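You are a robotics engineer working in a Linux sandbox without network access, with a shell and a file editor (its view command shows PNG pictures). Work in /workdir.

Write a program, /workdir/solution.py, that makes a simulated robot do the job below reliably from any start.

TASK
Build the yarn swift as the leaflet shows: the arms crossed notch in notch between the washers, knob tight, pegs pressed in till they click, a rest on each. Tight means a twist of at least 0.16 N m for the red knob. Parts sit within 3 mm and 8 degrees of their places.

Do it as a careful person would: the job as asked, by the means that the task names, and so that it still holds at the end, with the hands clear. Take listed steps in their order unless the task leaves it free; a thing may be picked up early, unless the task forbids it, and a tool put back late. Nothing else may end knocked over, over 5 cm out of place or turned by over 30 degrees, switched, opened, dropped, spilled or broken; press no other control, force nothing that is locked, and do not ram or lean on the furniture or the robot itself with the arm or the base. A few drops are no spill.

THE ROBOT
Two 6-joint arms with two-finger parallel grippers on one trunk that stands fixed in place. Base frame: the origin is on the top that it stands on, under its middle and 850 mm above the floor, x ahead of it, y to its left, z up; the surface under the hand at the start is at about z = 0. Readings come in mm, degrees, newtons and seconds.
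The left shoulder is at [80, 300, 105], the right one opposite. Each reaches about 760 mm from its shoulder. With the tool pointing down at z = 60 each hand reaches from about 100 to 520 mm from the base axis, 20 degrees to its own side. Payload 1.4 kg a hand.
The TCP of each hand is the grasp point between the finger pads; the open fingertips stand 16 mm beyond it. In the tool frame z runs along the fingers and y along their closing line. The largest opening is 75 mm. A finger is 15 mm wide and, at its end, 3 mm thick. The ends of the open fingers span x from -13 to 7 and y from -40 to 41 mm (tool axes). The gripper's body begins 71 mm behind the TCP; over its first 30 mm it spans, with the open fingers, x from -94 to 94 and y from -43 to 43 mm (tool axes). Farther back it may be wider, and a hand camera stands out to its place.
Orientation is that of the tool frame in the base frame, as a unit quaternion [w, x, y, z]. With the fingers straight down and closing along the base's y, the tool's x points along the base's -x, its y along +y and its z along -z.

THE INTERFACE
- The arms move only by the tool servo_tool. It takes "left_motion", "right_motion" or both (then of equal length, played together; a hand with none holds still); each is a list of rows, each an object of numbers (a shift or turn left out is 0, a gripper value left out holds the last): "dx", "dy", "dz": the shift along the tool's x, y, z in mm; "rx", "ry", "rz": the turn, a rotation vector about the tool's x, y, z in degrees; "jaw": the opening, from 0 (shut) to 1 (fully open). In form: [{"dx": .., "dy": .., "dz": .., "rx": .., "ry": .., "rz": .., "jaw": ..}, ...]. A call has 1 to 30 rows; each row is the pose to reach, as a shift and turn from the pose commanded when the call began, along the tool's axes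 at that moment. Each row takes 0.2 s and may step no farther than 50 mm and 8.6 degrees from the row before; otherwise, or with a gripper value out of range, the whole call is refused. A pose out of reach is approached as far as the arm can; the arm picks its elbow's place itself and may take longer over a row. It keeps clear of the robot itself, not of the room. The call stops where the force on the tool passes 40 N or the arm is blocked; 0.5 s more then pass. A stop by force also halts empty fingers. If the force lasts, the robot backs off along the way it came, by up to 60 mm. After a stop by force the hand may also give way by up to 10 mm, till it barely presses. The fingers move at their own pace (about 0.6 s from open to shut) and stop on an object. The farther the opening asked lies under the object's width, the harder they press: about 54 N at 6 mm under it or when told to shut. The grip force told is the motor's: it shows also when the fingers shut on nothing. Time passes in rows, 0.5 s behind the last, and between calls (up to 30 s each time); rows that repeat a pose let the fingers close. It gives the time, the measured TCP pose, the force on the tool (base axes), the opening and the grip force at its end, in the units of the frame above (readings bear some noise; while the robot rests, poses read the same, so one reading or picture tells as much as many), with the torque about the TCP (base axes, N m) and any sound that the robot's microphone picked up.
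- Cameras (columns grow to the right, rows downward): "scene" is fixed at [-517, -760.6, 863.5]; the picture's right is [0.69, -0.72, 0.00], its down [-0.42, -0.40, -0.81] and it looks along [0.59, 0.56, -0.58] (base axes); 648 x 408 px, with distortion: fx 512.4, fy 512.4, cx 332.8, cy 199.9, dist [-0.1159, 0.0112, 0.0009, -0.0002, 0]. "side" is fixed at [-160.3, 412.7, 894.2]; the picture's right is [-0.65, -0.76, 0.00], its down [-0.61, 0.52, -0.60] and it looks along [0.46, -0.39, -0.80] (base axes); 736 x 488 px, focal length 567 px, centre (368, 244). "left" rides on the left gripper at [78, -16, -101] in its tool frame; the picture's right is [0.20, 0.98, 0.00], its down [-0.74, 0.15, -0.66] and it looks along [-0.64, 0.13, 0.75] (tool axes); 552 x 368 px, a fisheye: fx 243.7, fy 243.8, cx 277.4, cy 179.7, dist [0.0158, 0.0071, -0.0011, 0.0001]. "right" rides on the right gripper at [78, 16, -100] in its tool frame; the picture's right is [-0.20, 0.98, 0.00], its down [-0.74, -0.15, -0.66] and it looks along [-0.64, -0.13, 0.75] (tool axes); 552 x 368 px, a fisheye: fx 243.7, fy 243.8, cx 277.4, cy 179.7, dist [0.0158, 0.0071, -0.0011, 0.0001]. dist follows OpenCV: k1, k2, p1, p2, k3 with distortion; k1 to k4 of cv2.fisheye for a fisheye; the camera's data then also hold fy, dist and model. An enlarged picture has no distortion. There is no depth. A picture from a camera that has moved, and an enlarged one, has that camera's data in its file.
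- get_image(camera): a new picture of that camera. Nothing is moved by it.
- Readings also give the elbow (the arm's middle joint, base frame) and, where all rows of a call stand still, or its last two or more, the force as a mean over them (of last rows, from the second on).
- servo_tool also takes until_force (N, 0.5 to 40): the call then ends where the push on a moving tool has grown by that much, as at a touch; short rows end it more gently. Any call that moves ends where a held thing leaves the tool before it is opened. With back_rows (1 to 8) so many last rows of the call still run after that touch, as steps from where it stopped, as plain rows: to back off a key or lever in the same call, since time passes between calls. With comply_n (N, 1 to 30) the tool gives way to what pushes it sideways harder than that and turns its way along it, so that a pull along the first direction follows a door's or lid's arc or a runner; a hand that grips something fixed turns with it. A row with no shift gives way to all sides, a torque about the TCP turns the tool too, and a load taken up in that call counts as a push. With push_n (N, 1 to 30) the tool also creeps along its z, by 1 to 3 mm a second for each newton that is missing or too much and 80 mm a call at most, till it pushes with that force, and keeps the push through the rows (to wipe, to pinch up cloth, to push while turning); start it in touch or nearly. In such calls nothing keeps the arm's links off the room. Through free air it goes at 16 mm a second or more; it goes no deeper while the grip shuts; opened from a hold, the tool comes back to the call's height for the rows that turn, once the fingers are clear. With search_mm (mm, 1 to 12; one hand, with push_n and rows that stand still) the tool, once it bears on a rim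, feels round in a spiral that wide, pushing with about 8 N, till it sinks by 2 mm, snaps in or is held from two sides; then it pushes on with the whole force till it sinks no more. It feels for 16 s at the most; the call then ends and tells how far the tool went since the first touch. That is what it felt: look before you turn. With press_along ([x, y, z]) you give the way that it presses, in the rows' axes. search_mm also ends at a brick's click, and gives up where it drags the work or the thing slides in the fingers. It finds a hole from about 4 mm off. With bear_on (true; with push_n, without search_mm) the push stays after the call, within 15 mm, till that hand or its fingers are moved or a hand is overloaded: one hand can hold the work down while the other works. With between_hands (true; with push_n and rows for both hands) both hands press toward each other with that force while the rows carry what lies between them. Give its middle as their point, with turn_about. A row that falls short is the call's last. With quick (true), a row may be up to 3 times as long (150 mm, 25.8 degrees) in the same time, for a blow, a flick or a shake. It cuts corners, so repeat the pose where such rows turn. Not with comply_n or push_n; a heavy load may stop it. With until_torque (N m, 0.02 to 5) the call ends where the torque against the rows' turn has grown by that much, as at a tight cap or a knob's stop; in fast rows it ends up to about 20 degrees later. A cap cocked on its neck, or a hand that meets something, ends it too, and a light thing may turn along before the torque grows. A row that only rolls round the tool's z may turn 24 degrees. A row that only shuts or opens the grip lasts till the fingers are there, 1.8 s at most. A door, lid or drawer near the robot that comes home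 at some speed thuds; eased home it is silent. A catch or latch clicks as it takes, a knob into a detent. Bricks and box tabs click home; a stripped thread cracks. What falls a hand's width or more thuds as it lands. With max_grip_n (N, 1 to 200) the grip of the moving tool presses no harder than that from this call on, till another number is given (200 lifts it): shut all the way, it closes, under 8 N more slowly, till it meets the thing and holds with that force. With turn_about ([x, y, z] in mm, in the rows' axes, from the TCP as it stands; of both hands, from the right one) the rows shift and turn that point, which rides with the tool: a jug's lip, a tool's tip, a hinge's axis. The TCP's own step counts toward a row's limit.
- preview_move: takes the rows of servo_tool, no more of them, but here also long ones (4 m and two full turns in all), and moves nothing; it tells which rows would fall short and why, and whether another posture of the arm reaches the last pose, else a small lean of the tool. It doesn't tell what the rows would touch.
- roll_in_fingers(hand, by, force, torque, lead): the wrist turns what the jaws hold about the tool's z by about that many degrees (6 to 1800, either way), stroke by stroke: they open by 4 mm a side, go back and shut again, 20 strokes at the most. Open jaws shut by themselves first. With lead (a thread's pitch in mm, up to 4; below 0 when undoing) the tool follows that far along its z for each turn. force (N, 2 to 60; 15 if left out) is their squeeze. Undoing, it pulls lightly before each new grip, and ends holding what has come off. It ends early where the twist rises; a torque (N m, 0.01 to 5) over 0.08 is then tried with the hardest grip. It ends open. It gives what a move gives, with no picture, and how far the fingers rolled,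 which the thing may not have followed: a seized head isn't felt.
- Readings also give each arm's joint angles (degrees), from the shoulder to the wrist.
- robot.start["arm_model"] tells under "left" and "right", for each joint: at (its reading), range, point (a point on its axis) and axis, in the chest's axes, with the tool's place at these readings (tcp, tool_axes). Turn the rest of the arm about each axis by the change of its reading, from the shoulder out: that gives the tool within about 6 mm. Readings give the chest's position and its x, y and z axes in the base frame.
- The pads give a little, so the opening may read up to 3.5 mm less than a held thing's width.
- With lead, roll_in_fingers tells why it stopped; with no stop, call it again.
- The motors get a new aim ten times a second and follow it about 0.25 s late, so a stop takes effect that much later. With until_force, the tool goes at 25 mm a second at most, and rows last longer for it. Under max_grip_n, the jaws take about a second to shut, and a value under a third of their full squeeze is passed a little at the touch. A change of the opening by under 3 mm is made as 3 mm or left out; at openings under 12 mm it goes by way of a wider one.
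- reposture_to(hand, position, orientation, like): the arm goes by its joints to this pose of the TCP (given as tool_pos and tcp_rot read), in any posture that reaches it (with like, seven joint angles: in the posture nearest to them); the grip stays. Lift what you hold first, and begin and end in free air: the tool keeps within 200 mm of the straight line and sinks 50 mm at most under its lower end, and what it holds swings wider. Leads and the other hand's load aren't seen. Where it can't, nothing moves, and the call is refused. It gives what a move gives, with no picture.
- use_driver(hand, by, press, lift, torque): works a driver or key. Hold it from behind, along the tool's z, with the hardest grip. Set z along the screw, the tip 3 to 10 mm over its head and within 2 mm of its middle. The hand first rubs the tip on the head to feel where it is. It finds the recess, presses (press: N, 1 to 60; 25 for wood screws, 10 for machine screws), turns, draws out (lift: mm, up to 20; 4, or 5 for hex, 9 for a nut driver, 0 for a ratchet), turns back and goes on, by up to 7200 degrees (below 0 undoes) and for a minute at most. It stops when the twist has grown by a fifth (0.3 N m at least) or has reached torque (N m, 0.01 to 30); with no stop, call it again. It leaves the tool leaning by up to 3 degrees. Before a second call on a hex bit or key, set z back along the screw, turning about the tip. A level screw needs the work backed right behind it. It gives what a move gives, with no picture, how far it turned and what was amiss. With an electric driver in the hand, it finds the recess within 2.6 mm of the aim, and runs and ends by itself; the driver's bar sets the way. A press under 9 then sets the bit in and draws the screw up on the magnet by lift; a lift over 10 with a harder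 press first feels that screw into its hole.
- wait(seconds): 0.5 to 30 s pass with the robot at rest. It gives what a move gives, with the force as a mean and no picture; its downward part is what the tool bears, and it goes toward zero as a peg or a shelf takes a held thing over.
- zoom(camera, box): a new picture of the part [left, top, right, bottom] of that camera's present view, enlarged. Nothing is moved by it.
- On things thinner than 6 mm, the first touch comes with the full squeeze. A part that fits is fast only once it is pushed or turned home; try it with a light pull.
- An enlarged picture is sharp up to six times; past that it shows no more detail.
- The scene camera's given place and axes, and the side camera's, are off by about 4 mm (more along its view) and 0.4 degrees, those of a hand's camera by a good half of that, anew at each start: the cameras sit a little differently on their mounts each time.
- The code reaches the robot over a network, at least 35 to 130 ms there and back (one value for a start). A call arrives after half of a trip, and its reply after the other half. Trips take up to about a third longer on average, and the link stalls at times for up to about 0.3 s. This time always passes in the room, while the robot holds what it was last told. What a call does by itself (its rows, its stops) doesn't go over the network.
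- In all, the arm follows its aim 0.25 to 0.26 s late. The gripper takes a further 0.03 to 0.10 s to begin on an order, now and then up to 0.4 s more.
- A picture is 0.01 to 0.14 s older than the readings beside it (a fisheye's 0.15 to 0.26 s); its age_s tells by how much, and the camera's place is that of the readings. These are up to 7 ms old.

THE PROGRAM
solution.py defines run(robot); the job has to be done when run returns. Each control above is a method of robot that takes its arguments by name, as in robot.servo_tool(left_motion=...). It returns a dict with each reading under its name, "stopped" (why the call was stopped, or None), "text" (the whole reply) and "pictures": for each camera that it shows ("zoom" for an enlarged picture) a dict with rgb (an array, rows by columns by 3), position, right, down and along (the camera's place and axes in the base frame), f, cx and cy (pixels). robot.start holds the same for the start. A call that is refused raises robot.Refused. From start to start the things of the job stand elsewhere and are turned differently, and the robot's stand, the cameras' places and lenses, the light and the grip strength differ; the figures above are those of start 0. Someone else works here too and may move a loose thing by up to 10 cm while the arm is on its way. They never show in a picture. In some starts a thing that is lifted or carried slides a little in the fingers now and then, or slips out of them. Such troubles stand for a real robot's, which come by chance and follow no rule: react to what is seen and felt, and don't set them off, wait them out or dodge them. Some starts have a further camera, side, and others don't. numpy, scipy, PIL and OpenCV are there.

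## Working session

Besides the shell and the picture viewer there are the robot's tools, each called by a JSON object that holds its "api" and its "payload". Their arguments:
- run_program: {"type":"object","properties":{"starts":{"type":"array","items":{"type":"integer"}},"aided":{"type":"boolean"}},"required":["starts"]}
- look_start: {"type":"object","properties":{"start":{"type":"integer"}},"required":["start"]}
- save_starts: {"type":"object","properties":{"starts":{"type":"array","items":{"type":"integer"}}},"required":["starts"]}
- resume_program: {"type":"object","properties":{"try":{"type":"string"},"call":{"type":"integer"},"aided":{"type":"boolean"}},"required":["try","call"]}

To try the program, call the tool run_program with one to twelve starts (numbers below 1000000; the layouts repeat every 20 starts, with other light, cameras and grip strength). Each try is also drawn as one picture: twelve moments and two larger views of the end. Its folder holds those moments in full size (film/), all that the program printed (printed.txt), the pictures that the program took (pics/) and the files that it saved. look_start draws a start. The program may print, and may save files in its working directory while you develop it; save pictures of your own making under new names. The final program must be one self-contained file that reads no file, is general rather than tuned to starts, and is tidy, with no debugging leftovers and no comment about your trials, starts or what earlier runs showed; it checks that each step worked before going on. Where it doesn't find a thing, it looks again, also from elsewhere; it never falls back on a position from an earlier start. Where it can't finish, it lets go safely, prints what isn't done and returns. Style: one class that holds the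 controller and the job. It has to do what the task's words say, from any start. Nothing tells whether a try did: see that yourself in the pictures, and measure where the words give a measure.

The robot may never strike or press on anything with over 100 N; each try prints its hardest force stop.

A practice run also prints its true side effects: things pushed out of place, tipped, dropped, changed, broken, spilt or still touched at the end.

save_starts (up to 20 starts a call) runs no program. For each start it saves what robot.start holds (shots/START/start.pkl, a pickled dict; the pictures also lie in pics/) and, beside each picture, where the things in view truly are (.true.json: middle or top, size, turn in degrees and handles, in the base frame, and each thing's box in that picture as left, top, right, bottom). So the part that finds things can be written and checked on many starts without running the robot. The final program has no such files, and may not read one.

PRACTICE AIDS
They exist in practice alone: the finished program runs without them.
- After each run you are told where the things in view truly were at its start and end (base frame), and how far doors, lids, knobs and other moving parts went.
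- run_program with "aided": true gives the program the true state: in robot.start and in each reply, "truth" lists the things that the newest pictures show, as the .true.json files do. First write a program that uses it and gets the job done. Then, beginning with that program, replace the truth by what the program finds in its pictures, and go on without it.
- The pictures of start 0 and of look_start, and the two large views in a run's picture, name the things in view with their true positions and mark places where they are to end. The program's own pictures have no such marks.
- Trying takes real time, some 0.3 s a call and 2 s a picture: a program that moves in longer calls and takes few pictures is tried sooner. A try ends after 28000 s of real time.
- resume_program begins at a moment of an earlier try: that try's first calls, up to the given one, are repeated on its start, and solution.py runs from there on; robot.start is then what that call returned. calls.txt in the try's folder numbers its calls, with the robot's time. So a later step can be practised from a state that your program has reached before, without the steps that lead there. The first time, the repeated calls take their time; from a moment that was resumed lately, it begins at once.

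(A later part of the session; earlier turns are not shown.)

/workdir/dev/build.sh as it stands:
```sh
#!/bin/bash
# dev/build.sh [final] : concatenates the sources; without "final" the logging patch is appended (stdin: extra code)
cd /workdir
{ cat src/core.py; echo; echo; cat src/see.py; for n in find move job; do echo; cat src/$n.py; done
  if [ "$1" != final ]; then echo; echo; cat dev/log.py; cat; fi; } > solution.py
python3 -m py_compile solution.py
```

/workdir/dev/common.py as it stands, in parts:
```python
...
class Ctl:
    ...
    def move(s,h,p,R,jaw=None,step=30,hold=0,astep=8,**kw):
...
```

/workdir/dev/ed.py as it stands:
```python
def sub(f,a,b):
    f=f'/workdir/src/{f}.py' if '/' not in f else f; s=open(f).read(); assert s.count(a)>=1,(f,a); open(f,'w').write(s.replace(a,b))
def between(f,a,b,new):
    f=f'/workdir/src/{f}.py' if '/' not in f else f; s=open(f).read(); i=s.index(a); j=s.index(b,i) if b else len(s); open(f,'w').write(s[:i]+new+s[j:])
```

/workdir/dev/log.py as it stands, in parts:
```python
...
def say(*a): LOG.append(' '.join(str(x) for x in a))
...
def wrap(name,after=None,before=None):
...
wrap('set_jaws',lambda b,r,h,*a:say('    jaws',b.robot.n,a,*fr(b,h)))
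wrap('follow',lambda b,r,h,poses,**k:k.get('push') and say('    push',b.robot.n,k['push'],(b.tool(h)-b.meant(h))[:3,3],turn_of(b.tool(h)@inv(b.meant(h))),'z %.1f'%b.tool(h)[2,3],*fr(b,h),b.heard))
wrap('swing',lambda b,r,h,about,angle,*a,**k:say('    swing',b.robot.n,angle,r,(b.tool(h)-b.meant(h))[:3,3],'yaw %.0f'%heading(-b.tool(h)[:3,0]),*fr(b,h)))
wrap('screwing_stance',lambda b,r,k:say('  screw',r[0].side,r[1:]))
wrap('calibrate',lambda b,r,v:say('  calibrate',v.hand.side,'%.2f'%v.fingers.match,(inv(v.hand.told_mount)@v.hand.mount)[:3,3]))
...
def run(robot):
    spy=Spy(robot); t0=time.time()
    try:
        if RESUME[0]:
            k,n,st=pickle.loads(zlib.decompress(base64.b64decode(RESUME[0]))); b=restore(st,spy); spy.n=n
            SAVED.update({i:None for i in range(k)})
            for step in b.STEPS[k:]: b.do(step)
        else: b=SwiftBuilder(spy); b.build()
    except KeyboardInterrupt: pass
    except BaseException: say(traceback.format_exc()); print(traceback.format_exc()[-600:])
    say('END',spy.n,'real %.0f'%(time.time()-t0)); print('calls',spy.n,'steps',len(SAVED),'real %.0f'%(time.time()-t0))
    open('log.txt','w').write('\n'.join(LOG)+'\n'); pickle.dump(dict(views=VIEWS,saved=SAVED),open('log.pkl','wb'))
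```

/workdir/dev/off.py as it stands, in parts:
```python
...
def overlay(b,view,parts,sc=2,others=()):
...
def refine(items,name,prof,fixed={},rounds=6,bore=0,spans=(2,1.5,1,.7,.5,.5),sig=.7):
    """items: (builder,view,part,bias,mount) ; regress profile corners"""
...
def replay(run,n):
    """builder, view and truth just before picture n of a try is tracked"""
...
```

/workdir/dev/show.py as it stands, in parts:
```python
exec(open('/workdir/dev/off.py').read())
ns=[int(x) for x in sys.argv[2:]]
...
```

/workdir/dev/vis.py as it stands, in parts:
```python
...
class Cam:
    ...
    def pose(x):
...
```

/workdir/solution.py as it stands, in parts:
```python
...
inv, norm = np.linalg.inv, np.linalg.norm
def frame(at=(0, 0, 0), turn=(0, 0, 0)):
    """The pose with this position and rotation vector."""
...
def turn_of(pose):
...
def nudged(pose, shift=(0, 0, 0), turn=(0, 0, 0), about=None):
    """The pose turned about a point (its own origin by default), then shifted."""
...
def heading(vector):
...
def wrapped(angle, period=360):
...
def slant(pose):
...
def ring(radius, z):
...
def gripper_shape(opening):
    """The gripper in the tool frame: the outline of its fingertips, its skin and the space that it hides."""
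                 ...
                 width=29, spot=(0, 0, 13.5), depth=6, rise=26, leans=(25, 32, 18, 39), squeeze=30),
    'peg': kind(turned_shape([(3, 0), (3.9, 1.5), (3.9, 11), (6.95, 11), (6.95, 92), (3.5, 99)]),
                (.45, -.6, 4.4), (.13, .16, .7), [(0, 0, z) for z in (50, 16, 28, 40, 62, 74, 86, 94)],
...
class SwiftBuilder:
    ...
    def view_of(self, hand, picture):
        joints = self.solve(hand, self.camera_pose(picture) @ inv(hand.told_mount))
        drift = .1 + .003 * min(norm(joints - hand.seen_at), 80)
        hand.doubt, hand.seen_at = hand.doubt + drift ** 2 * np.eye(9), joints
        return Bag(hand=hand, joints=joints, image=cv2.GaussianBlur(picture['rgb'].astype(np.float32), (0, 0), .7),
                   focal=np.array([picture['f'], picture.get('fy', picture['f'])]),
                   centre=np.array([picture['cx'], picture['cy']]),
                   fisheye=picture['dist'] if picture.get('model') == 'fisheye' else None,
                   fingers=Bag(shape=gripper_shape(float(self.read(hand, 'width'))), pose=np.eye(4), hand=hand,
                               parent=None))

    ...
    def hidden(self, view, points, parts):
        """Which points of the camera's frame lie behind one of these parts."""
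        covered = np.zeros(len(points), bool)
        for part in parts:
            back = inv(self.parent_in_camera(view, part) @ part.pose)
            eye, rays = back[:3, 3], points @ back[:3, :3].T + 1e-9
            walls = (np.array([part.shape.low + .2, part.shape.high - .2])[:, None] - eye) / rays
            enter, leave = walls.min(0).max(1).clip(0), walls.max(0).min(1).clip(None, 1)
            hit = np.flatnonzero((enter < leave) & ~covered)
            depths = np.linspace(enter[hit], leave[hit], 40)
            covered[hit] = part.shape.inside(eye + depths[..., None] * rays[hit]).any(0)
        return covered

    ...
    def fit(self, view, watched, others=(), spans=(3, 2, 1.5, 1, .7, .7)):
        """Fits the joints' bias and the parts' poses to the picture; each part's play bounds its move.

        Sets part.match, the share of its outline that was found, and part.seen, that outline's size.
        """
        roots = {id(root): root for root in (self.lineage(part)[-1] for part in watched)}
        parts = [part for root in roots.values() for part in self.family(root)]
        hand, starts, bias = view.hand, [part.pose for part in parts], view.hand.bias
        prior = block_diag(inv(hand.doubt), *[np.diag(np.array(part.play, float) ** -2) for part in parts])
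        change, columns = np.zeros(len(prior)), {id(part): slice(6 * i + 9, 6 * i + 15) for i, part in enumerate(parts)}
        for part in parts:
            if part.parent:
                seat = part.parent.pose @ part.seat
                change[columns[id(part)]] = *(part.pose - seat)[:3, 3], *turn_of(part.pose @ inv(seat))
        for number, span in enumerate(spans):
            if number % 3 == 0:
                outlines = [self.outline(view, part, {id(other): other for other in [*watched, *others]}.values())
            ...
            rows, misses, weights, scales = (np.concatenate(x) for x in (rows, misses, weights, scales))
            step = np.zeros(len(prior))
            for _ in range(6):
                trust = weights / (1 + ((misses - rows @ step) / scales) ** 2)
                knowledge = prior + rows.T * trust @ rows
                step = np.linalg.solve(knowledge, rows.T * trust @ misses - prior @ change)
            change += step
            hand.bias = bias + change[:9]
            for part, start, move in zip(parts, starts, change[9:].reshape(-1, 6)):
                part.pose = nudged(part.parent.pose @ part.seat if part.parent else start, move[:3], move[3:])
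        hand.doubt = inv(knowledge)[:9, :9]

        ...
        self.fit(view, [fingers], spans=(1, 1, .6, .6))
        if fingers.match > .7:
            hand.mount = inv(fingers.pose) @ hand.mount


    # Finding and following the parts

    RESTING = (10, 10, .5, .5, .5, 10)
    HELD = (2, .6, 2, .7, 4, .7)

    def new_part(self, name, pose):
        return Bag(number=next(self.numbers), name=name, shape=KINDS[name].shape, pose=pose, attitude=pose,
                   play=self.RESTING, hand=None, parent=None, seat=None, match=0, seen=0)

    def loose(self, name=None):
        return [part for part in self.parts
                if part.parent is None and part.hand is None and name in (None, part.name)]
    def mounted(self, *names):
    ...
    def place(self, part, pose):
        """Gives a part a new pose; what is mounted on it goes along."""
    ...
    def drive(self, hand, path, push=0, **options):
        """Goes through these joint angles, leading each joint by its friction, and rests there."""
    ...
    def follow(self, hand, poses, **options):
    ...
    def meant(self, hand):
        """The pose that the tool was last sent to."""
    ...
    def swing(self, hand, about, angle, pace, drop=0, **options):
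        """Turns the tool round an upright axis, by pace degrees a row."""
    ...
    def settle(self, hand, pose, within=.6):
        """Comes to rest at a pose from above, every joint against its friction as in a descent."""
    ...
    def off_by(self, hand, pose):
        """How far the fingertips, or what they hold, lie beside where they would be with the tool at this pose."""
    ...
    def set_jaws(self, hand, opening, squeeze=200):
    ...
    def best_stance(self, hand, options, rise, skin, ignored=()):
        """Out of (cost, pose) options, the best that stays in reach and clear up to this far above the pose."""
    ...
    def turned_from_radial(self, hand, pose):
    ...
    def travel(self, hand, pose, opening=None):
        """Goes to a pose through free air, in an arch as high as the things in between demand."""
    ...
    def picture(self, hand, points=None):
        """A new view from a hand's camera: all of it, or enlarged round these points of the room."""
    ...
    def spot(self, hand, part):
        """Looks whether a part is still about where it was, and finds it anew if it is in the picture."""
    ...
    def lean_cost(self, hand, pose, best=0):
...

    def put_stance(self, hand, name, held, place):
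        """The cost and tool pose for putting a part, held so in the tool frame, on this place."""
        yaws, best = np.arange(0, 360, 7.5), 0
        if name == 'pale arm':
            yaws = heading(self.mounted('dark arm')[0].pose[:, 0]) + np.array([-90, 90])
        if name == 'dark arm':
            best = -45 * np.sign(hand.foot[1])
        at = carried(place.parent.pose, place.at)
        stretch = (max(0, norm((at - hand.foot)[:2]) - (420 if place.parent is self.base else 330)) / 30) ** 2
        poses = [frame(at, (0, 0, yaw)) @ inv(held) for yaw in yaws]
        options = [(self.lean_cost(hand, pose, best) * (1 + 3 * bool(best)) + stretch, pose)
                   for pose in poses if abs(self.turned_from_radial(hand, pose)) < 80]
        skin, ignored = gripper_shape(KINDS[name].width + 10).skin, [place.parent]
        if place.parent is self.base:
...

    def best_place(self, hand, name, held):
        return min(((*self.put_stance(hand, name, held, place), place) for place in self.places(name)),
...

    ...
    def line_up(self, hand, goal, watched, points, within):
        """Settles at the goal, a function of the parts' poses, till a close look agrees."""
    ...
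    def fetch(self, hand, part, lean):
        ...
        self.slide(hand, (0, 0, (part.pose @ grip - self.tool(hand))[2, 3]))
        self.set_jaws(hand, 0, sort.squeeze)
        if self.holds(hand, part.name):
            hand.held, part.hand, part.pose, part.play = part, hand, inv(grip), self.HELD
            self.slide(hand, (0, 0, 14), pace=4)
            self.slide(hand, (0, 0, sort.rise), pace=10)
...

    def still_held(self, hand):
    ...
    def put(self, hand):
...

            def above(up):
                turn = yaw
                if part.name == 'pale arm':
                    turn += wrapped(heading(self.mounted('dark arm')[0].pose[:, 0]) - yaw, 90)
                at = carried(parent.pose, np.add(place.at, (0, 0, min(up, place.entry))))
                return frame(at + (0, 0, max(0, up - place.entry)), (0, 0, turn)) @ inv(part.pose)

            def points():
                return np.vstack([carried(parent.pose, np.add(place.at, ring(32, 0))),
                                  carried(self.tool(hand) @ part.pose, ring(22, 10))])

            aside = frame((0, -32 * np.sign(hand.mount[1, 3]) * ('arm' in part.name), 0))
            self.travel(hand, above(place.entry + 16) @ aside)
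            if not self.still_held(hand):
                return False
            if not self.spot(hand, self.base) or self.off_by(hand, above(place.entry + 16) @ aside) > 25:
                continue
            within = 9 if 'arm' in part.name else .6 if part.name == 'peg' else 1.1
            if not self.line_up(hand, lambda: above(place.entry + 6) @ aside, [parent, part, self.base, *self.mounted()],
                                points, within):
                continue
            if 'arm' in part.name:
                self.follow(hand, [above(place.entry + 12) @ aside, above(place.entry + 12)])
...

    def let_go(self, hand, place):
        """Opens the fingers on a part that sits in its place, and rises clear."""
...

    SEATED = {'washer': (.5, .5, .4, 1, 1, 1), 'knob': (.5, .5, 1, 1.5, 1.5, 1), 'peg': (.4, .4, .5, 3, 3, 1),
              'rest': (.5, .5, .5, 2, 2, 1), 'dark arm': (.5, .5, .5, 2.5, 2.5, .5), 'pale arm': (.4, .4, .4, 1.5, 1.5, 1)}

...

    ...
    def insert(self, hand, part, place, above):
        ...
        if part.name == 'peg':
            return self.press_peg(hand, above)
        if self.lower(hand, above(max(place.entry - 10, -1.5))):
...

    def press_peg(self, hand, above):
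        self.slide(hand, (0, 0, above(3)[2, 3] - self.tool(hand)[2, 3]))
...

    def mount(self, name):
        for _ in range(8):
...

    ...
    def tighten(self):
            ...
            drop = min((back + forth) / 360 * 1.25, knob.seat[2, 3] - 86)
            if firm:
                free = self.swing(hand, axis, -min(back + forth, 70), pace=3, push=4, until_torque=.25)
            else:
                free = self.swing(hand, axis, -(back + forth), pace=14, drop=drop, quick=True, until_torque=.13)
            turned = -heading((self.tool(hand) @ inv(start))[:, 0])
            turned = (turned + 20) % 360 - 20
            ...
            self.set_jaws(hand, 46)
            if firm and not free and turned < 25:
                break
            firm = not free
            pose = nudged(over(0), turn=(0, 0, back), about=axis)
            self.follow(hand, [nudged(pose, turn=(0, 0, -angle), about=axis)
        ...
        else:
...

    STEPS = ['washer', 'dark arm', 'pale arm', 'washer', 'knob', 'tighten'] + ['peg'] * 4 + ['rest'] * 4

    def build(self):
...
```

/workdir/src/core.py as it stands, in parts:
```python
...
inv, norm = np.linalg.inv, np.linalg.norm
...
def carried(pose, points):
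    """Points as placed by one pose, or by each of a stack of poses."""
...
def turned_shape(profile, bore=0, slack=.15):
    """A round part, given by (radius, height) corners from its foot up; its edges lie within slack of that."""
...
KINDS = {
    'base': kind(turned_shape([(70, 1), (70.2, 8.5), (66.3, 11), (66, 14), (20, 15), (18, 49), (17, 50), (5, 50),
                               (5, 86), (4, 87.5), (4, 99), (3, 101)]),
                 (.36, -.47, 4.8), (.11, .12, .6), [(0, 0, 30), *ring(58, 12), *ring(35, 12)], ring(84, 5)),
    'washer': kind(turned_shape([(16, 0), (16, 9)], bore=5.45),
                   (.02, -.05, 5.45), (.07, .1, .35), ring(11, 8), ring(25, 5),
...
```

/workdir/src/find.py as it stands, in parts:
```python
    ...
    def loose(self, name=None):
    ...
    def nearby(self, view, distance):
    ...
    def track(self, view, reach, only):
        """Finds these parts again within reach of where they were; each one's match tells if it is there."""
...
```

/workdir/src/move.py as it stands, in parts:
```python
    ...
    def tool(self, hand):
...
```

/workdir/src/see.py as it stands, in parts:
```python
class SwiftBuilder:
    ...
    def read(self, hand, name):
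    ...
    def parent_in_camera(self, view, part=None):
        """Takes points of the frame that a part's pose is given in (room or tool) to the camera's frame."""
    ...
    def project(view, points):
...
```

View /tmp/v/m.png

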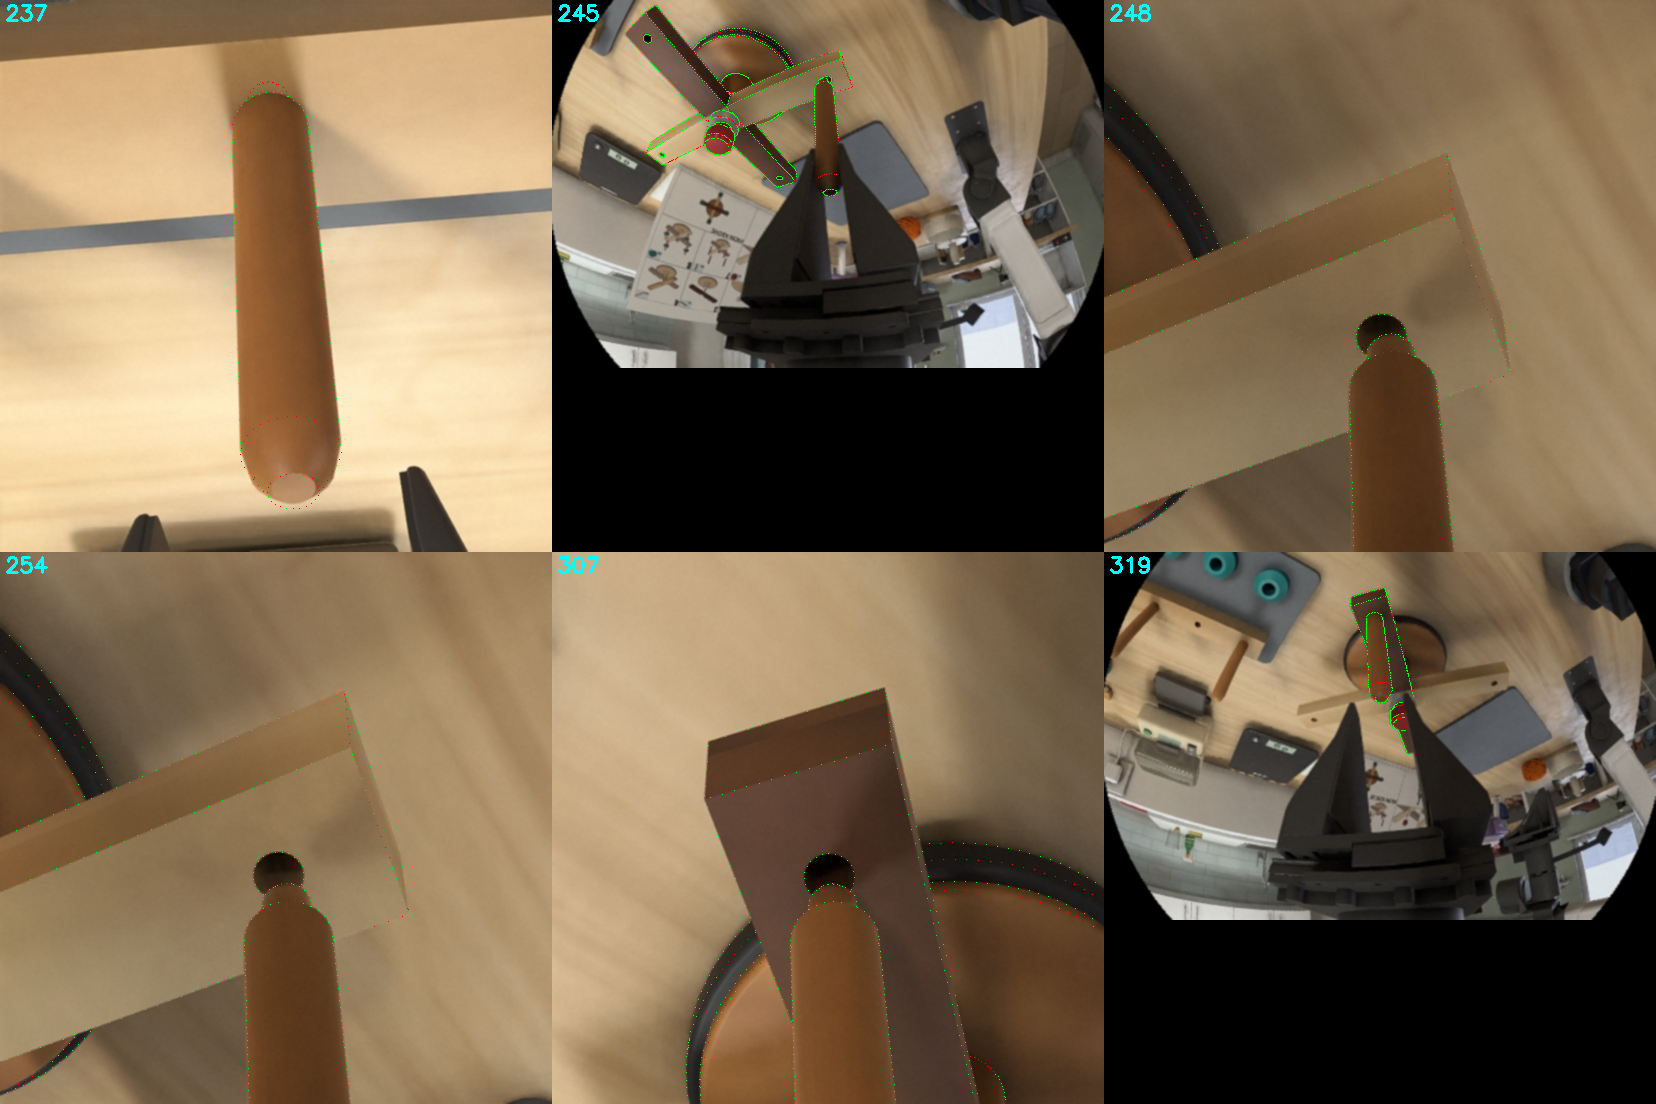

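```bash
cd /workdir && export OMP_NUM_THREADS=1 && cat > /tmp/a.py <<'E'
exec(open('/workdir/dev/off.py').read())
b,v,T=replay('024_start0',237)
for o in T:
    if 'peg' in o['name'] or 'rest' in o['name']: print({k:o[k] for k in o if k!='box'})
ims=[]
for run,n in (('024_start0',237),('024_start0',239),('024_start2',290),('024_start2',294)):
    b,v,T=replay(run,n); b.track(v,4,b.nearby(v,200))
    p=min(b.loose('peg'),key=lambda p:norm(p.pose[:3,3]-b.tool(b.right)[:3,3]))
    im=overlay(b,v,[p],3); u=b.project(v,carried(b.parent_in_camera(v)@p.pose,[(0,0,92)]))[0]*3
    x,y=int(np.clip(u[0]-250,0,1656-500)),int(np.clip(u[1]-250,0,1656-500)); ims.append(im[y:y+500,x:x+500])
cv2.imwrite('/tmp/v/m.png',np.hstack(ims[::2]+ims[3:]))
E
python3 /tmp/a.py
```

```text
{'name': 'yarn rest', 'centre': [265.0, -226.0, 16.0], 'size': [38.0, 38.0, 16.0], 'yaw': -90.0, 'tilt': 0, 'foot_top_z': [8.0, 24.0]}
{'name': 'yarn rest', 'centre': [265.0, -290.0, 16.0], 'size': [38.0, 38.0, 16.0], 'yaw': -90.0, 'tilt': 0, 'foot_top_z': [8.0, 24.0]}
{'name': 'yarn rest', 'centre': [265.0, -354.0, 16.0], 'size': [38.0, 38.0, 16.0], 'yaw': -90.0, 'tilt': 0, 'foot_top_z': [8.0, 24.0]}
{'name': 'yarn rest', 'centre': [258.0, -409.0, 16.0], 'size': [38.0, 38.0, 16.0], 'yaw': -15.0, 'tilt': 0, 'foot_top_z': [8.0, 24.0]}
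{'name': 'swift peg', 'centre': [345.0, -226.0, 67.0], 'size': [14.0, 14.0, 99.0], 'yaw': -90.0, 'tilt': 0, 'foot_top_z': [17.0, 116.0]}
{'name': 'swift peg', 'centre': [345.0, -290.0, 67.0], 'size': [14.0, 14.0, 99.0], 'yaw': -90.0, 'tilt': 0, 'foot_top_z': [17.0, 116.0]}
{'name': 'swift peg', 'centre': [345.0, -354.0, 67.0], 'size': [14.0, 14.0, 99.0], 'yaw': -90.0, 'tilt': 0, 'foot_top_z': [17.0, 116.0]}
{'name': 'swift peg', 'centre': [345.0, -418.0, 67.0], 'size': [14.0, 14.0, 99.0], 'yaw': -90.0, 'tilt': 0, 'foot_top_z': [17.0, 116.0]}
{'name': 'peg board', 'centre': [305.0, -322.0, 14.0], 'size': [280.0, 150.0, 28.0], 'yaw': -90.0, 'tilt': 0, 'foot_top_z': [0.0, 28.0]}
```

View /tmp/v/m.png

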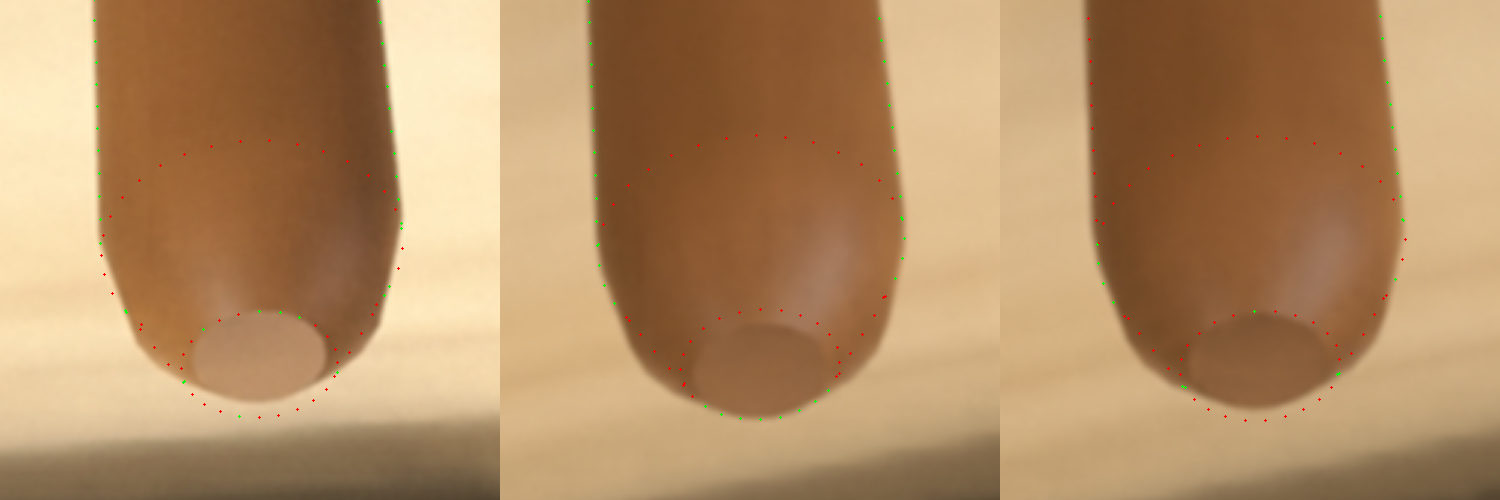

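```bash
cd /workdir && export OMP_NUM_THREADS=1 && cat > /tmp/a.py <<'E'
exec(open('/workdir/dev/off.py').read())
prof=[(3, 0), (3.9, 1.5), (3.9, 11), (6.95, 11), (6.95, 92), (5.5,97),(3., 99)]
KINDS['peg'].shape=turned_shape(prof)
items=[]
for run,n in (('024_start0',237),('024_start0',239),('024_start2',290),('024_start2',292),('024_start2',294)):
    b,v,T=replay(run,n); b.track(v,4,b.nearby(v,200))
    p=min(b.loose('peg'),key=lambda p:norm(p.pose[:3,3]-b.tool(b.right)[:3,3])); p.play=(5,5,5,.5,.5,1)
    print(p.match); items.append((b,v,p,v.hand.bias,v.hand.mount))
pr=refine(items,'peg',prof,fixed={(0,1):0,(0,0):3,(1,0):3.9,(1,1):1.5,(2,0):3.9,(2,1):11,(3,1):11,(3,0):7,(6,1):99},sig=1)
ims=[]
for b,v,p,_,_ in items[::2]:
    im=overlay(b,v,[p],3); u=b.project(v,carried(b.parent_in_camera(v)@p.pose,[(0,0,92)]))[0]*3
    x,y=int(np.clip(u[0]-200,0,1656-400)),int(np.clip(u[1]-200,0,1656-400)); ims.append(im[y:y+400,x:x+400])
items=[]
for run,n in (('024_start0',248),('024_start0',254),('024_start0',277),('024_start0',307),('024_start2',306),('024_start2',321),('024_start2',327)):
    b,v,T=replay(run,n); b.track(v,4,b.nearby(v,260)); p=b.right.held; p.play=(2,.6,2,.7,2,.7)
    print(p.match); items.append((b,v,p,v.hand.bias,v.hand.mount))
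pr=refine(items,'peg',pr,fixed={(0,1):0,(2,1):11,(3,1):11,(3,0):7,(6,1):99},sig=1)
for b,v,p,_,_ in items[::3]:
    im=overlay(b,v,[p],4); u=b.project(v,carried(b.parent_in_camera(v,p)@p.pose,[(0,0,6)]))[0]*4
    x,y=int(np.clip(u[0]-200,0,2208-400)),int(np.clip(u[1]-200,0,2208-400)); ims.append(im[y:y+400,x:x+400])
cv2.imwrite('/tmp/v/m.png',np.vstack([np.hstack(ims[:3]),np.hstack(ims[3:])]))
E
python3 /tmp/a.py
```

```text
0.7802690582959642
0.7772727272727272
0.8651685393258427
0.8148148148148148
0.7673267326732673
peg [(3.0, 0.0), (3.9, 1.5), (3.9, 11.0), (7.0, 11.0), (7.18, 91.03), (5.96, 95.95), (3.11, 99.0)] ['26/0.00/-1.00', '57/0.30/0.30', '-', '97/1.00/0.03', '113/0.49/0.10', '130/0.55/0.06', '120/0.89/0.04'] match 0.79
0.9560439560439561
0.9550561797752809
0.9666666666666667
0.967032967032967
0.9036144578313253
0.9111111111111111
0.9666666666666667
peg [(3.81, 0.0), (4.08, 1.5), (3.9, 11.0), (7.0, 11.0), (7.18, 91.03), (5.96, 95.95), (3.11, 99.0)] ['84/1.00/0.06', '93/0.97/0.05', '-', '140/0.88/0.04', '-', '-', '-'] match 0.87
```

View /tmp/v/m.png

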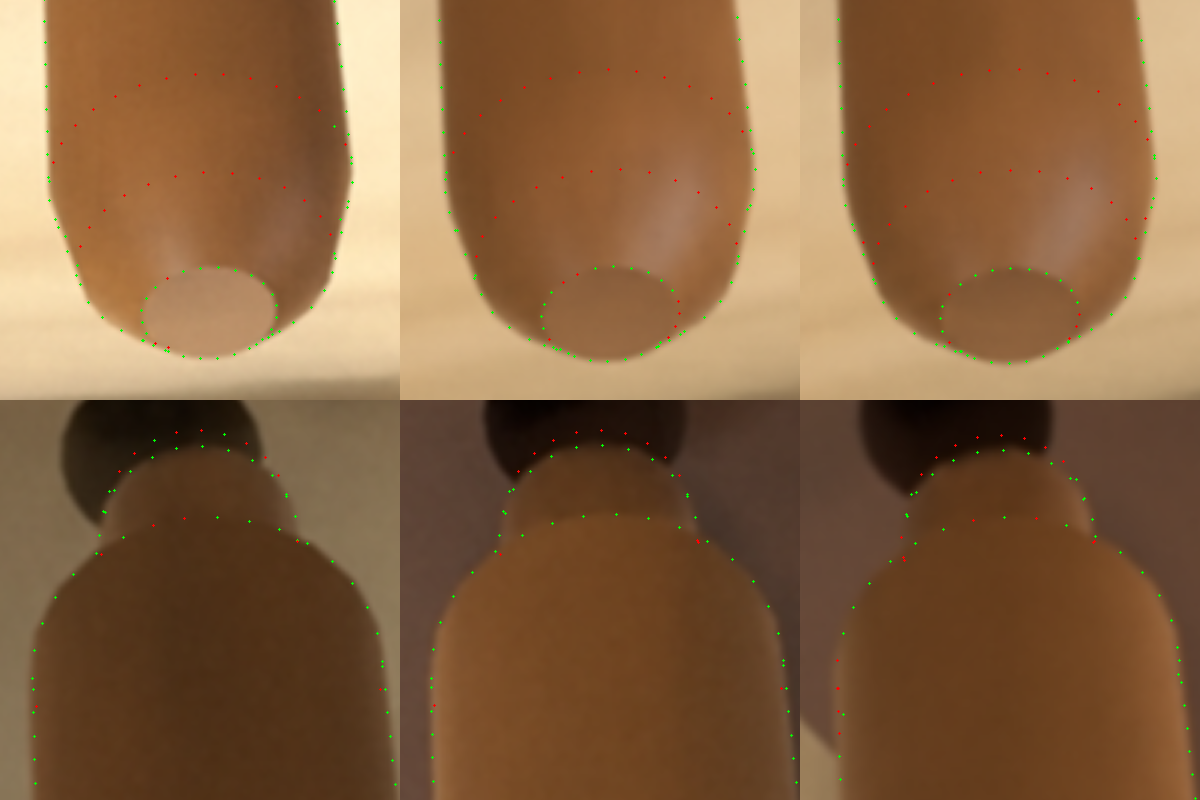

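```bash
cd /workdir && for s in 0 1 2; do echo == $s; sed -n "/^STEP 5 /,/^STEP 6 /p" runs/024_start$s/log.txt | grep "swing\|!\|jaws" | tail -9 | sed 's/  */ /g' | cut -c1-250; done; sed -n "/^STEP 5 /,/^STEP 6 /p" runs/024_start0/log.txt | grep "swing" | head -8 | sed 's/  */ /g'; cat runs/024_start0/printed.txt | tail -20
```

```text
== 0
 jaws 217 (46,) F [1.6 2.8 1.5] T [ 0.06 -0.03 0.03] w 46.2 0.0
 jaws 220 (0, 25) F [ 0.2 -2.1 0.6] T [-0.01 -0.02 -0.02] w 29.1 21.2
 ! 222 servo_tool stopped in row 5 (right hand): the torque grew by the amount asked; the commanded pose is now the measured one None []
 swing 222 -200 False [0. 0. 0.] yaw -41 F [-0.5 -0.1 0.7] T [-0.01 0.13 -0.23] w 28.8 26.6
 jaws 223 (46,) F [1.2 2. 1.2] T [-0.03 0.05 -0.03] w 45.9 0.0
 jaws 226 (0, 200) F [-0.1 -2. -0.4] T [-0.1 0.05 -0.1 ] w 28.2 53.7
 ! 227 servo_tool stopped in row 3 (right hand): the torque grew by the amount asked; the commanded pose is now the measured one None []
 swing 227 -70 False [0. 0. 0.] yaw 153 F [-0.7 0.7 -0.4] T [ 0.02 0.1 -0.14] w 28.2 53.6
 jaws 228 (46,) F [-0.4 0. 0.5] T [-0.02 0.02 -0.03] w 46.2 0.1
== 1
 jaws 206 (46,) F [1.2 0.9 0.3] T [ 0.02 0.01 -0.02] w 46.2 0.1
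 jaws 209 (0, 25) F [-2.1 -4.1 -0.1] T [-0.13 0.04 -0.02] w 28.1 25.9
 ! 211 servo_tool stopped in row 4 (right hand): the torque grew by the amount asked; the commanded pose is now the measured one None []
 swing 211 -200 False [0. 0. 0.] yaw -19 F [-1.5 2.2 0.4] T [ 0.01 -0.03 -0.37] w 28.4 25.8
 jaws 212 (46,) F [ 0.9 -0.2 0.5] T [ 0. -0.03 -0.08] w 46.2 0.1
 jaws 215 (0, 200) F [-2.3 -4.5 -0.7] T [ 0.07 -0.01 -0.06] w 28.4 52.5
 ! 216 servo_tool stopped in row 4 (right hand): the torque grew by the amount asked; the commanded pose is now the measured one None []
 swing 216 -70 False [0. 0. 0.] yaw 154 F [-1.7 -0.7 -1. ] T [ 0.3 -0.17 -0.28] w 28.4 52.9
 jaws 217 (46,) F [-0.1 -0.3 0.7] T [ 0.06 -0.02 -0.03] w 46.5 0.1
== 2
 jaws 273 (46,) F [1.8 2. 0.5] T [ 0.02 -0.06 0.07] w 46.4 0.1
 jaws 276 (0, 25) F [ 0.1 -1.7 -0.4] T [ 0.02 -0.01 -0.02] w 29.1 21.0
 ! 277 servo_tool stopped in row 11 (right hand): the torque grew by the amount asked; the commanded pose is now the measured one None []
 swing 277 -200 False [0. 0. 0.] yaw 6 F [-0.5 1. 0.5] T [-0.13 0.05 -0.08] w 29.1 26.9
 jaws 278 (46,) F [-0.1 0.9 -0.1] T [-0.01 -0.01 -0.06] w 46.1 0.0
 jaws 280 (0, 200) F [-0.6 -3.9 -0.1] T [ 0.07 -0.01 -0.03] w 28.5 54.3
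 ! 281 servo_tool stopped in row 5 (right hand): the torque grew by the amount asked; the commanded pose is now the measured one None []
 swing 281 -70 False [0. 0. 0.] yaw 142 F [ 1.2 -0.1 -0.2] T [-0.02 -0.01 -0.02] w 28.5 54.0
 jaws 282 (46,) F [0.4 0.7 0.4] T [-0.01 0.07 -0.06] w 45.4 0.1
 swing 159 100 True [-1.6 -1.9 -1.2] yaw 150 F [ 3.2 3.9 -0.6] T [-0.05 -0.09 -0.05] w 49.9 0.0
 swing 162 -200 True [-1.2 -0.9 0.2] yaw -47 F [0.8 4. 0.8] T [-0.28 0.1 0.14] w 28.2 21.7
 swing 168 -200 True [-0.7 -1.4 0.4] yaw -48 F [2.5 4.3 0.2] T [-0.23 0.08 0.06] w 29.1 21.0
 swing 174 -200 True [-1.3 -1. 1.2] yaw -48 F [ 0.3 2.9 -0.5] T [-0.26 0.06 0.07] w 28.5 21.4
 swing 180 -200 True [-1. -1.5 1.2] yaw -48 F [0.2 2.9 0.6] T [-0.23 0.07 0.14] w 28.8 25.9
 swing 186 -200 True [-1.1 -0.6 1.8] yaw -48 F [1.5 3.9 0.1] T [-0.19 0.05 0.07] w 28.5 26.1
 swing 192 -200 True [-1.7 -0.9 2. ] yaw -47 F [0.4 3.5 0. ] T [-0.31 0.11 0.09] w 28.8 26.1
 swing 198 -200 True [-1.2 -1.3 1.8] yaw -48 F [ 0. 2.1 -0.1] T [-0.24 0.06 0.07] w 28.8 26.1
calls 319 steps 8 real 1170
```

```bash
cd /workdir && cat > /tmp/e.py <<'E'
exec(open('/workdir/dev/ed.py').read())
sub('core',"turned_shape([(3, 0), (3.9, 1.5), (3.9, 11), (6.95, 11), (6.95, 92), (3.5, 99)])","turned_shape([(3, 0), (4, 1.5), (4, 11), (7, 11), (7, 91), (5.85, 96), (3, 99)])")
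# anchored priors
sub('see','''        hand, starts, bias = view.hand, [part.pose for part in parts], view.hand.bias
''','''        hand, bias = view.hand, view.hand.bias
''')
sub('see','''        for part in parts:
            if part.parent:
                seat = part.parent.pose @ part.seat
                change[columns[id(part)]] = *(part.pose - seat)[:3, 3], *turn_of(part.pose @ inv(seat))
''','''        seats = [part.pose if part.seat is None else part.seat for part in parts]
        for part, seat in zip(parts, seats):
            seat = part.parent.pose @ seat if part.parent else seat
            change[columns[id(part)]] = *(part.pose - seat)[:3, 3], *turn_of(part.pose @ inv(seat))
''')
sub('see','''            for part, start, move in zip(parts, starts, change[9:].reshape(-1, 6)):
                part.pose = nudged(part.parent.pose @ part.seat if part.parent else start, move[:3], move[3:])
''','''            for part, seat, move in zip(parts, seats, change[9:].reshape(-1, 6)):
                part.pose = nudged(part.parent.pose @ seat if part.parent else seat, move[:3], move[3:])
''')
sub('see',"parent=None))","parent=None, seat=None))")
sub('job','''            hand.held, part.hand, part.pose, part.play = part, hand, inv(grip), self.HELD
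''','''            part.pose = part.seat = frame((0, 0, 0)) @ inv(grip) @ frame(off * [1, 1, 1])
            hand.held, part.hand, part.play = part, hand, self.HELD
'''.replace("frame((0, 0, 0)) @ inv(grip) @ frame(off * [1, 1, 1])","frame((inv(gripped) @ part.pose - inv(grip))[:3, 3] * [1, 0, 1]) @ inv(grip)"))
sub('job','''        self.set_jaws(hand, 0, sort.squeeze)
        if self.holds''','''        gripped = self.tool(hand)
        self.set_jaws(hand, 0, sort.squeeze)
        if self.holds''')
sub('find',"HELD = (2, .6, 2, .7, 4, .7)","HELD = (1.2, .6, 2, .7, 2, .7)")
# peg stance
between('job','    def put_stance','    def best_place','''    def on_place(self, name, place, yaw, up=0):
        """A part's pose this far up the way into its place. A peg leans as its hole will when the arm dips."""
        at = carried(place.parent.pose, np.add(place.at, (0, 0, min(up, place.entry))))
        if name == 'pale arm':
            yaw += wrapped(heading(self.mounted('dark arm')[0].pose[:, 0]) - yaw, 90)
        lean = np.cross(self.inward(place), (0, 0, self.DIP)) if name == 'peg' else (0, 0, 0)
        return frame(at + (0, 0, max(0, up - place.entry)), lean) @ frame(turn=(0, 0, yaw))

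    def inward(self, place):
        """The way from a peg hole to the spindle."""
        return -np.sign(place.at[0]) * place.parent.pose[:3, 0] * [1, 1, 0]

    def put_stance(self, hand, name, held, place):
        """The cost and tool pose for putting a part, held so in the tool frame, on this place."""
        yaws, best, weight = np.arange(0, 360, 7.5), 0, 1
        if name == 'dark arm':
            best, weight = -45 * np.sign(hand.foot[1]), 4
        if name == 'pale arm':
            yaws = heading(self.mounted('dark arm')[0].pose[:, 0]) + np.array([-90, 90])
        if name == 'peg':
            yaws, weight = [heading(self.inward(place)) - heading(-inv(held)[:3, 0])], 4
        at = carried(place.parent.pose, place.at)
        stretch = (max(0, norm((at - hand.foot)[:2]) - (420 if place.parent is self.base else 330)) / 30) ** 2
        poses = [self.on_place(name, place, yaw) @ inv(held) for yaw in yaws]
        options = [(self.lean_cost(hand, pose, best) * weight + stretch, pose)
                   for pose in poses if abs(self.turned_from_radial(hand, pose)) < 80]
        skin, ignored = gripper_shape(KINDS[name].width + 10).skin, [place.parent]
        if place.parent is self.base:
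            ignored += self.mounted()
        if 'arm' in name:
            skin = np.vstack([skin, carried(held, KINDS[name].shape.skin)])
        return self.best_stance(hand, options, place.entry + 14, skin, ignored)

''')
between('job','            def above(up):','            if not self.still_held(hand):\n                return False\n            if self.insert','''            def above(up):
                return self.on_place(part.name, place, yaw, up) @ inv(part.pose)

            def beside(up):
                return nudged(above(place.entry + up), self.sidestep(hand, place, above(place.entry), up))

            def points():
                return np.vstack([carried(parent.pose, np.add(place.at, ring(32, 0))),
                                  carried(self.tool(hand) @ part.pose, ring(22, 10))])

            self.travel(hand, beside(16))
            if not self.still_held(hand):
                return False
            if not self.spot(hand, self.base) or self.off_by(hand, beside(16)) > 25:
                continue
            within = 9 if 'arm' in part.name else .8 if part.name == 'peg' else 1.1
            if not self.line_up(hand, lambda: beside(6), [parent, part, self.base, *self.mounted()], points, within):
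                continue
            if 'arm' in part.name:
                self.follow(hand, [beside(12), above(place.entry + 12)])
                self.settle(hand, above(place.entry + 6), .7)
''')
sub('job','    def let_go(self','''    def sidestep(self, hand, place, pose, up):
        """Where to wait beside the way in: an arm off the spindle that it would hide, a peg on the line of sight."""
        if 'arm' in hand.held.name:
            return -32 * np.sign(hand.mount[1, 3]) * pose[:3, 1]
        if hand.held.name != 'peg':
            return np.zeros(3)
        sight = pose[:3, :3] @ (hand.mount - hand.held.pose)[:3, 3]
        return sight / sight[2] * [1, 1, 0] * (min(up, 6) + 1)

    def let_go(self''')
sub('job','self.press_peg(hand, above)','self.press_peg(hand, place, above)')
between('job','    def press_peg','    def mount(self','''    def press_peg(self, hand, place, above):
        """Brings the tenon in along the line of sight, where depth errors do not count, and presses till it clicks."""
        start, aim = self.meant(hand), above(place.entry)
        waiting = nudged(aim, self.sidestep(hand, place, aim, 6) + (0, 0, 6))

        def at(up, side):
            return nudged(start, (aim - waiting)[:3, 3] + self.sidestep(hand, place, aim, side) + (0, 0, up))

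        self.follow(hand, [at(up, side) for up, side in ((4, 4), (2, 2), (0, 0), (-2, -2), (-4, -4), (-6, -4), (-8, -4),
                                                         (-10, -3), (-12, -2), (-14, -1))])
        self.follow(hand, [at(-15, -1)] * 2, push=7)
        if self.tenon_depth(hand, place) > 4:
            for push in range(10, 23, 3):
                if not self.heard:
                    self.follow(hand, [at(-17, -1)] * 2, push=push)
        clicked = bool(self.heard)
        self.follow(hand, [at(-14, -1), at(-11, -1)] if clicked else [at(-10, -1), at(0, -1), at(10, -1)])
        return clicked

    def tenon_depth(self, hand, place):
        """How deep in its hole the held peg seems to be, seen along the hole's axis."""
        arm, peg = place.parent, hand.held
        self.track(self.picture(hand, carried(arm.pose, np.add(place.at, ring(40, 15)))), 4,
                   [peg, self.base, *self.mounted()])
        tip, eye = (carried(inv(arm.pose) @ self.tool(hand), pose[:3, 3]) - place.at for pose in (peg.pose, hand.mount))
        sight = tip - eye
        nearest = tip - sight * (tip[:2] @ sight[:2]) / (sight[:2] @ sight[:2])
        self.debug = tip, nearest, slant(arm.pose), turn_of(inv(arm.pose) @ self.tool(hand) @ peg.pose @ frame(turn=(0, 0, -heading((inv(arm.pose) @ self.tool(hand) @ peg.pose)[:, 0]))))
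        return place.entry - nearest[2] if norm(nearest[:2]) < 1.2 else 0

''')
sub('job',"    SEATED = {","    DIP = 2.5\n    SEATED = {")
between('job','''            if firm:
                free = self.swing''','''            turned = -heading''','''            if firm and self.pull_tight(hand, axis, min(back + forth, 75)):
                self.set_jaws(hand, 46)
                break
            firm = not firm and not self.swing(hand, axis, -(back + forth), pace=14, drop=drop, quick=True,
                                               until_torque=.13)
''')
sub('job','''            if firm and not free and turned < 25:
                break
            firm = not free
''','')
sub('job',"    STEPS = [",'''    def pull_tight(self, hand, axis, most):
        """Turns the knob in small steps, bearing on it so that the base stays put, till the twist is enough."""
        twists = [0]
        while min(twists[-2:]) < self.TIGHT and 3 * len(twists) <= most:
            self.swing(hand, axis, -3, pace=4, push=8)
            twists.append(self.read(hand, 'ft_torque')[2])
        self.drive(hand, [hand.goal])
        return min(twists[-2:]) >= self.TIGHT

    TIGHT = .33  # N m as read: the 0.16 asked for, the wrist's own friction and a margin
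    STEPS = [''')
sub('/workdir/dev/log.py',"wrap('screwing_stance'","wrap('tenon_depth',lambda b,r,h,p:say('    tenon %.1f'%r,*b.debug))\nwrap('screwing_stance'")
sub('/workdir/dev/log.py',"k.get('push') and say('    push'","k.get('push') and k['push']!=8 and say('    push'")
E
python3 /tmp/e.py && cat > dev/resume.sh <<'E'
#!/bin/bash
# dev/resume.sh run_start step [stop]: builds solution.py for resuming at that step; prints the call number
cd /workdir
python3 - "$@" <<'P' | dev/build.sh
import sys,pickle,zlib,base64
from types import SimpleNamespace
k=int(sys.argv[2]); n,step,st=pickle.load(open(f'runs/{sys.argv[1]}/log.pkl','rb'))['saved'][k]
print('RESUME[0]=%r'%base64.b64encode(zlib.compress(pickle.dumps((k,n,st)))))
if len(sys.argv)>3: print('STOP[0]=%s'%sys.argv[3])
print('call',n,step,file=sys.stderr)
P
E
chmod +x dev/resume.sh; dev/resume.sh 024_start0 6; head -3 runs/024_start0/calls.txt | cut -c1-200; sed -n '230,233p' runs/024_start0/calls.txt | cut -c1-200
```

```text
1 1.2 s servo_tool
2 3.8 s servo_tool
3 3.9 s zoom
230 486.4 s servo_tool
231 486.5 s get_image
232 492.3 s servo_tool
233 492.5 s get_imagecall 231 peg
```

```bash
cd /workdir && cat > dev/resume.sh <<'E'
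#!/bin/bash
# dev/resume.sh stop run_start:step ... : builds solution.py for resuming at those steps; prints the call numbers
cd /workdir
python3 - "$@" <<'P' | dev/build.sh
import sys,pickle,zlib,base64
from types import SimpleNamespace
R=[]
for a in sys.argv[2:]:
    run,k=a.split(':'); k=int(k); n,step,st=pickle.load(open(f'runs/{run}/log.pkl','rb'))['saved'][k]
    R.append((k,n,st)); print(run,'call',n,step,file=sys.stderr)
print('RESUME[0]=%r'%base64.b64encode(zlib.compress(pickle.dumps(R))))
print('STOP[0]=%s'%sys.argv[1])
P
E
python3 - <<'E'
exec(open('/workdir/dev/ed.py').read())
sub('/workdir/dev/log.py',"k,n,st=pickle.loads(zlib.decompress(base64.b64decode(RESUME[0])));","k,n,st=min(pickle.loads(zlib.decompress(base64.b64decode(RESUME[0]))),key=lambda r:abs(r[2]['now']['t']-robot.start.get('t',r[2]['now']['t']))); say('resumed',list(robot.start));")
E
dev/resume.sh 8 024_start0:6 024_start2:6
```

```text
024_start0 call 231 peg
024_start2 call 285 peg
```

{"api": "resume_program", "payload": {"try": "024_start0", "call": 230, "aided": true}}

```text
start 0: the program ran to its end; ended at 735 s after 123 calls; force stops 0; side effects: none; picture: runs/025_start0/film.png
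truly, at the start (base frame, mm): swift base middle [285.0, -20.0, 50.0], turned 0.0 degrees; dark swift arm middle [320.0, 285.0, 17.0], turned -90.0 degrees; nylon washer middle [251.0, 373.0, 13.0], turned -90.0 degrees; yarn rest middle [265.0, -226.0, 16.0], turned -90.0 degrees; yarn rest middle [265.0, -290.0, 16.0], turned -90.0 degrees; pale swift arm middle [395.0, 285.0, 17.0], turned -90.0 degrees; nylon washer middle [254.0, 288.0, 13.0], turned -18.0 degrees; yarn rest middle [265.0, -354.0, 16.0], turned -90.0 degrees; yarn rest middle [258.0, -409.0, 16.0], turned -15.0 degrees; swift peg middle [345.0, -226.0, 67.0], turned -90.0 degrees; swift peg middle [345.0, -290.0, 67.0], turned -90.0 degrees; swift peg middle [345.0, -354.0, 67.0], turned -90.0 degrees; swift peg middle [345.0, -418.0, 67.0], turned -90.0 degrees; red knob middle [235.0, 195.0, 20.0], turned -90.0 degrees; peg board middle [305.0, -322.0, 14.0], turned -90.0 degrees; arm board middle [305.0, 285.0, 4.0], turned -90.0 degrees
truly, at the end (base frame, mm): swift base middle [285.0, -20.0, 50.0], turned 0.0 degrees; dark swift arm middle [285.0, -20.0, 68.0], turned -47.0 degrees; nylon washer middle [285.0, -20.0, 82.0], turned -127.0 degrees; yarn rest middle [265.0, -226.0, 16.0], turned -90.0 degrees; yarn rest middle [265.0, -290.0, 16.0], turned -90.0 degrees; pale swift arm middle [285.0, -20.0, 68.0], turned 43.0 degrees; nylon washer middle [285.0, -20.0, 55.0], turned -58.0 degrees; yarn rest middle [265.0, -354.0, 16.0], turned -90.0 degrees; yarn rest middle [258.0, -409.0, 16.0], turned -15.0 degrees; swift peg middle [345.0, -226.0, 67.0], turned -90.0 degrees; swift peg middle [361.0, -103.0, 117.0], turned 35.0 degrees; swift peg middle [201.0, -99.0, 115.0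], turned -4.0 degrees; swift peg middle [345.0, -418.0, 67.0], turned -90.0 degrees; red knob middle [285.0, -20.0, 98.0], turned -142.0 degrees; arm board middle [305.0, 285.0, 4.0], turned -90.0 degrees; ball of yarn middle [280.0, 530.0, 30.0], turned 90.0 degrees
truly, parts that move: eyelet press ram slides from 0 (shut) to 22 (open) mm: -0 at the start, -0 to -0 on the way, -0 at the end; parcel scale tare button slides from 0 (shut) to 2 (open) mm: -0 at the start, -0 to -0 on the way, -0 at the end
calls 354 steps 9 real 507
```

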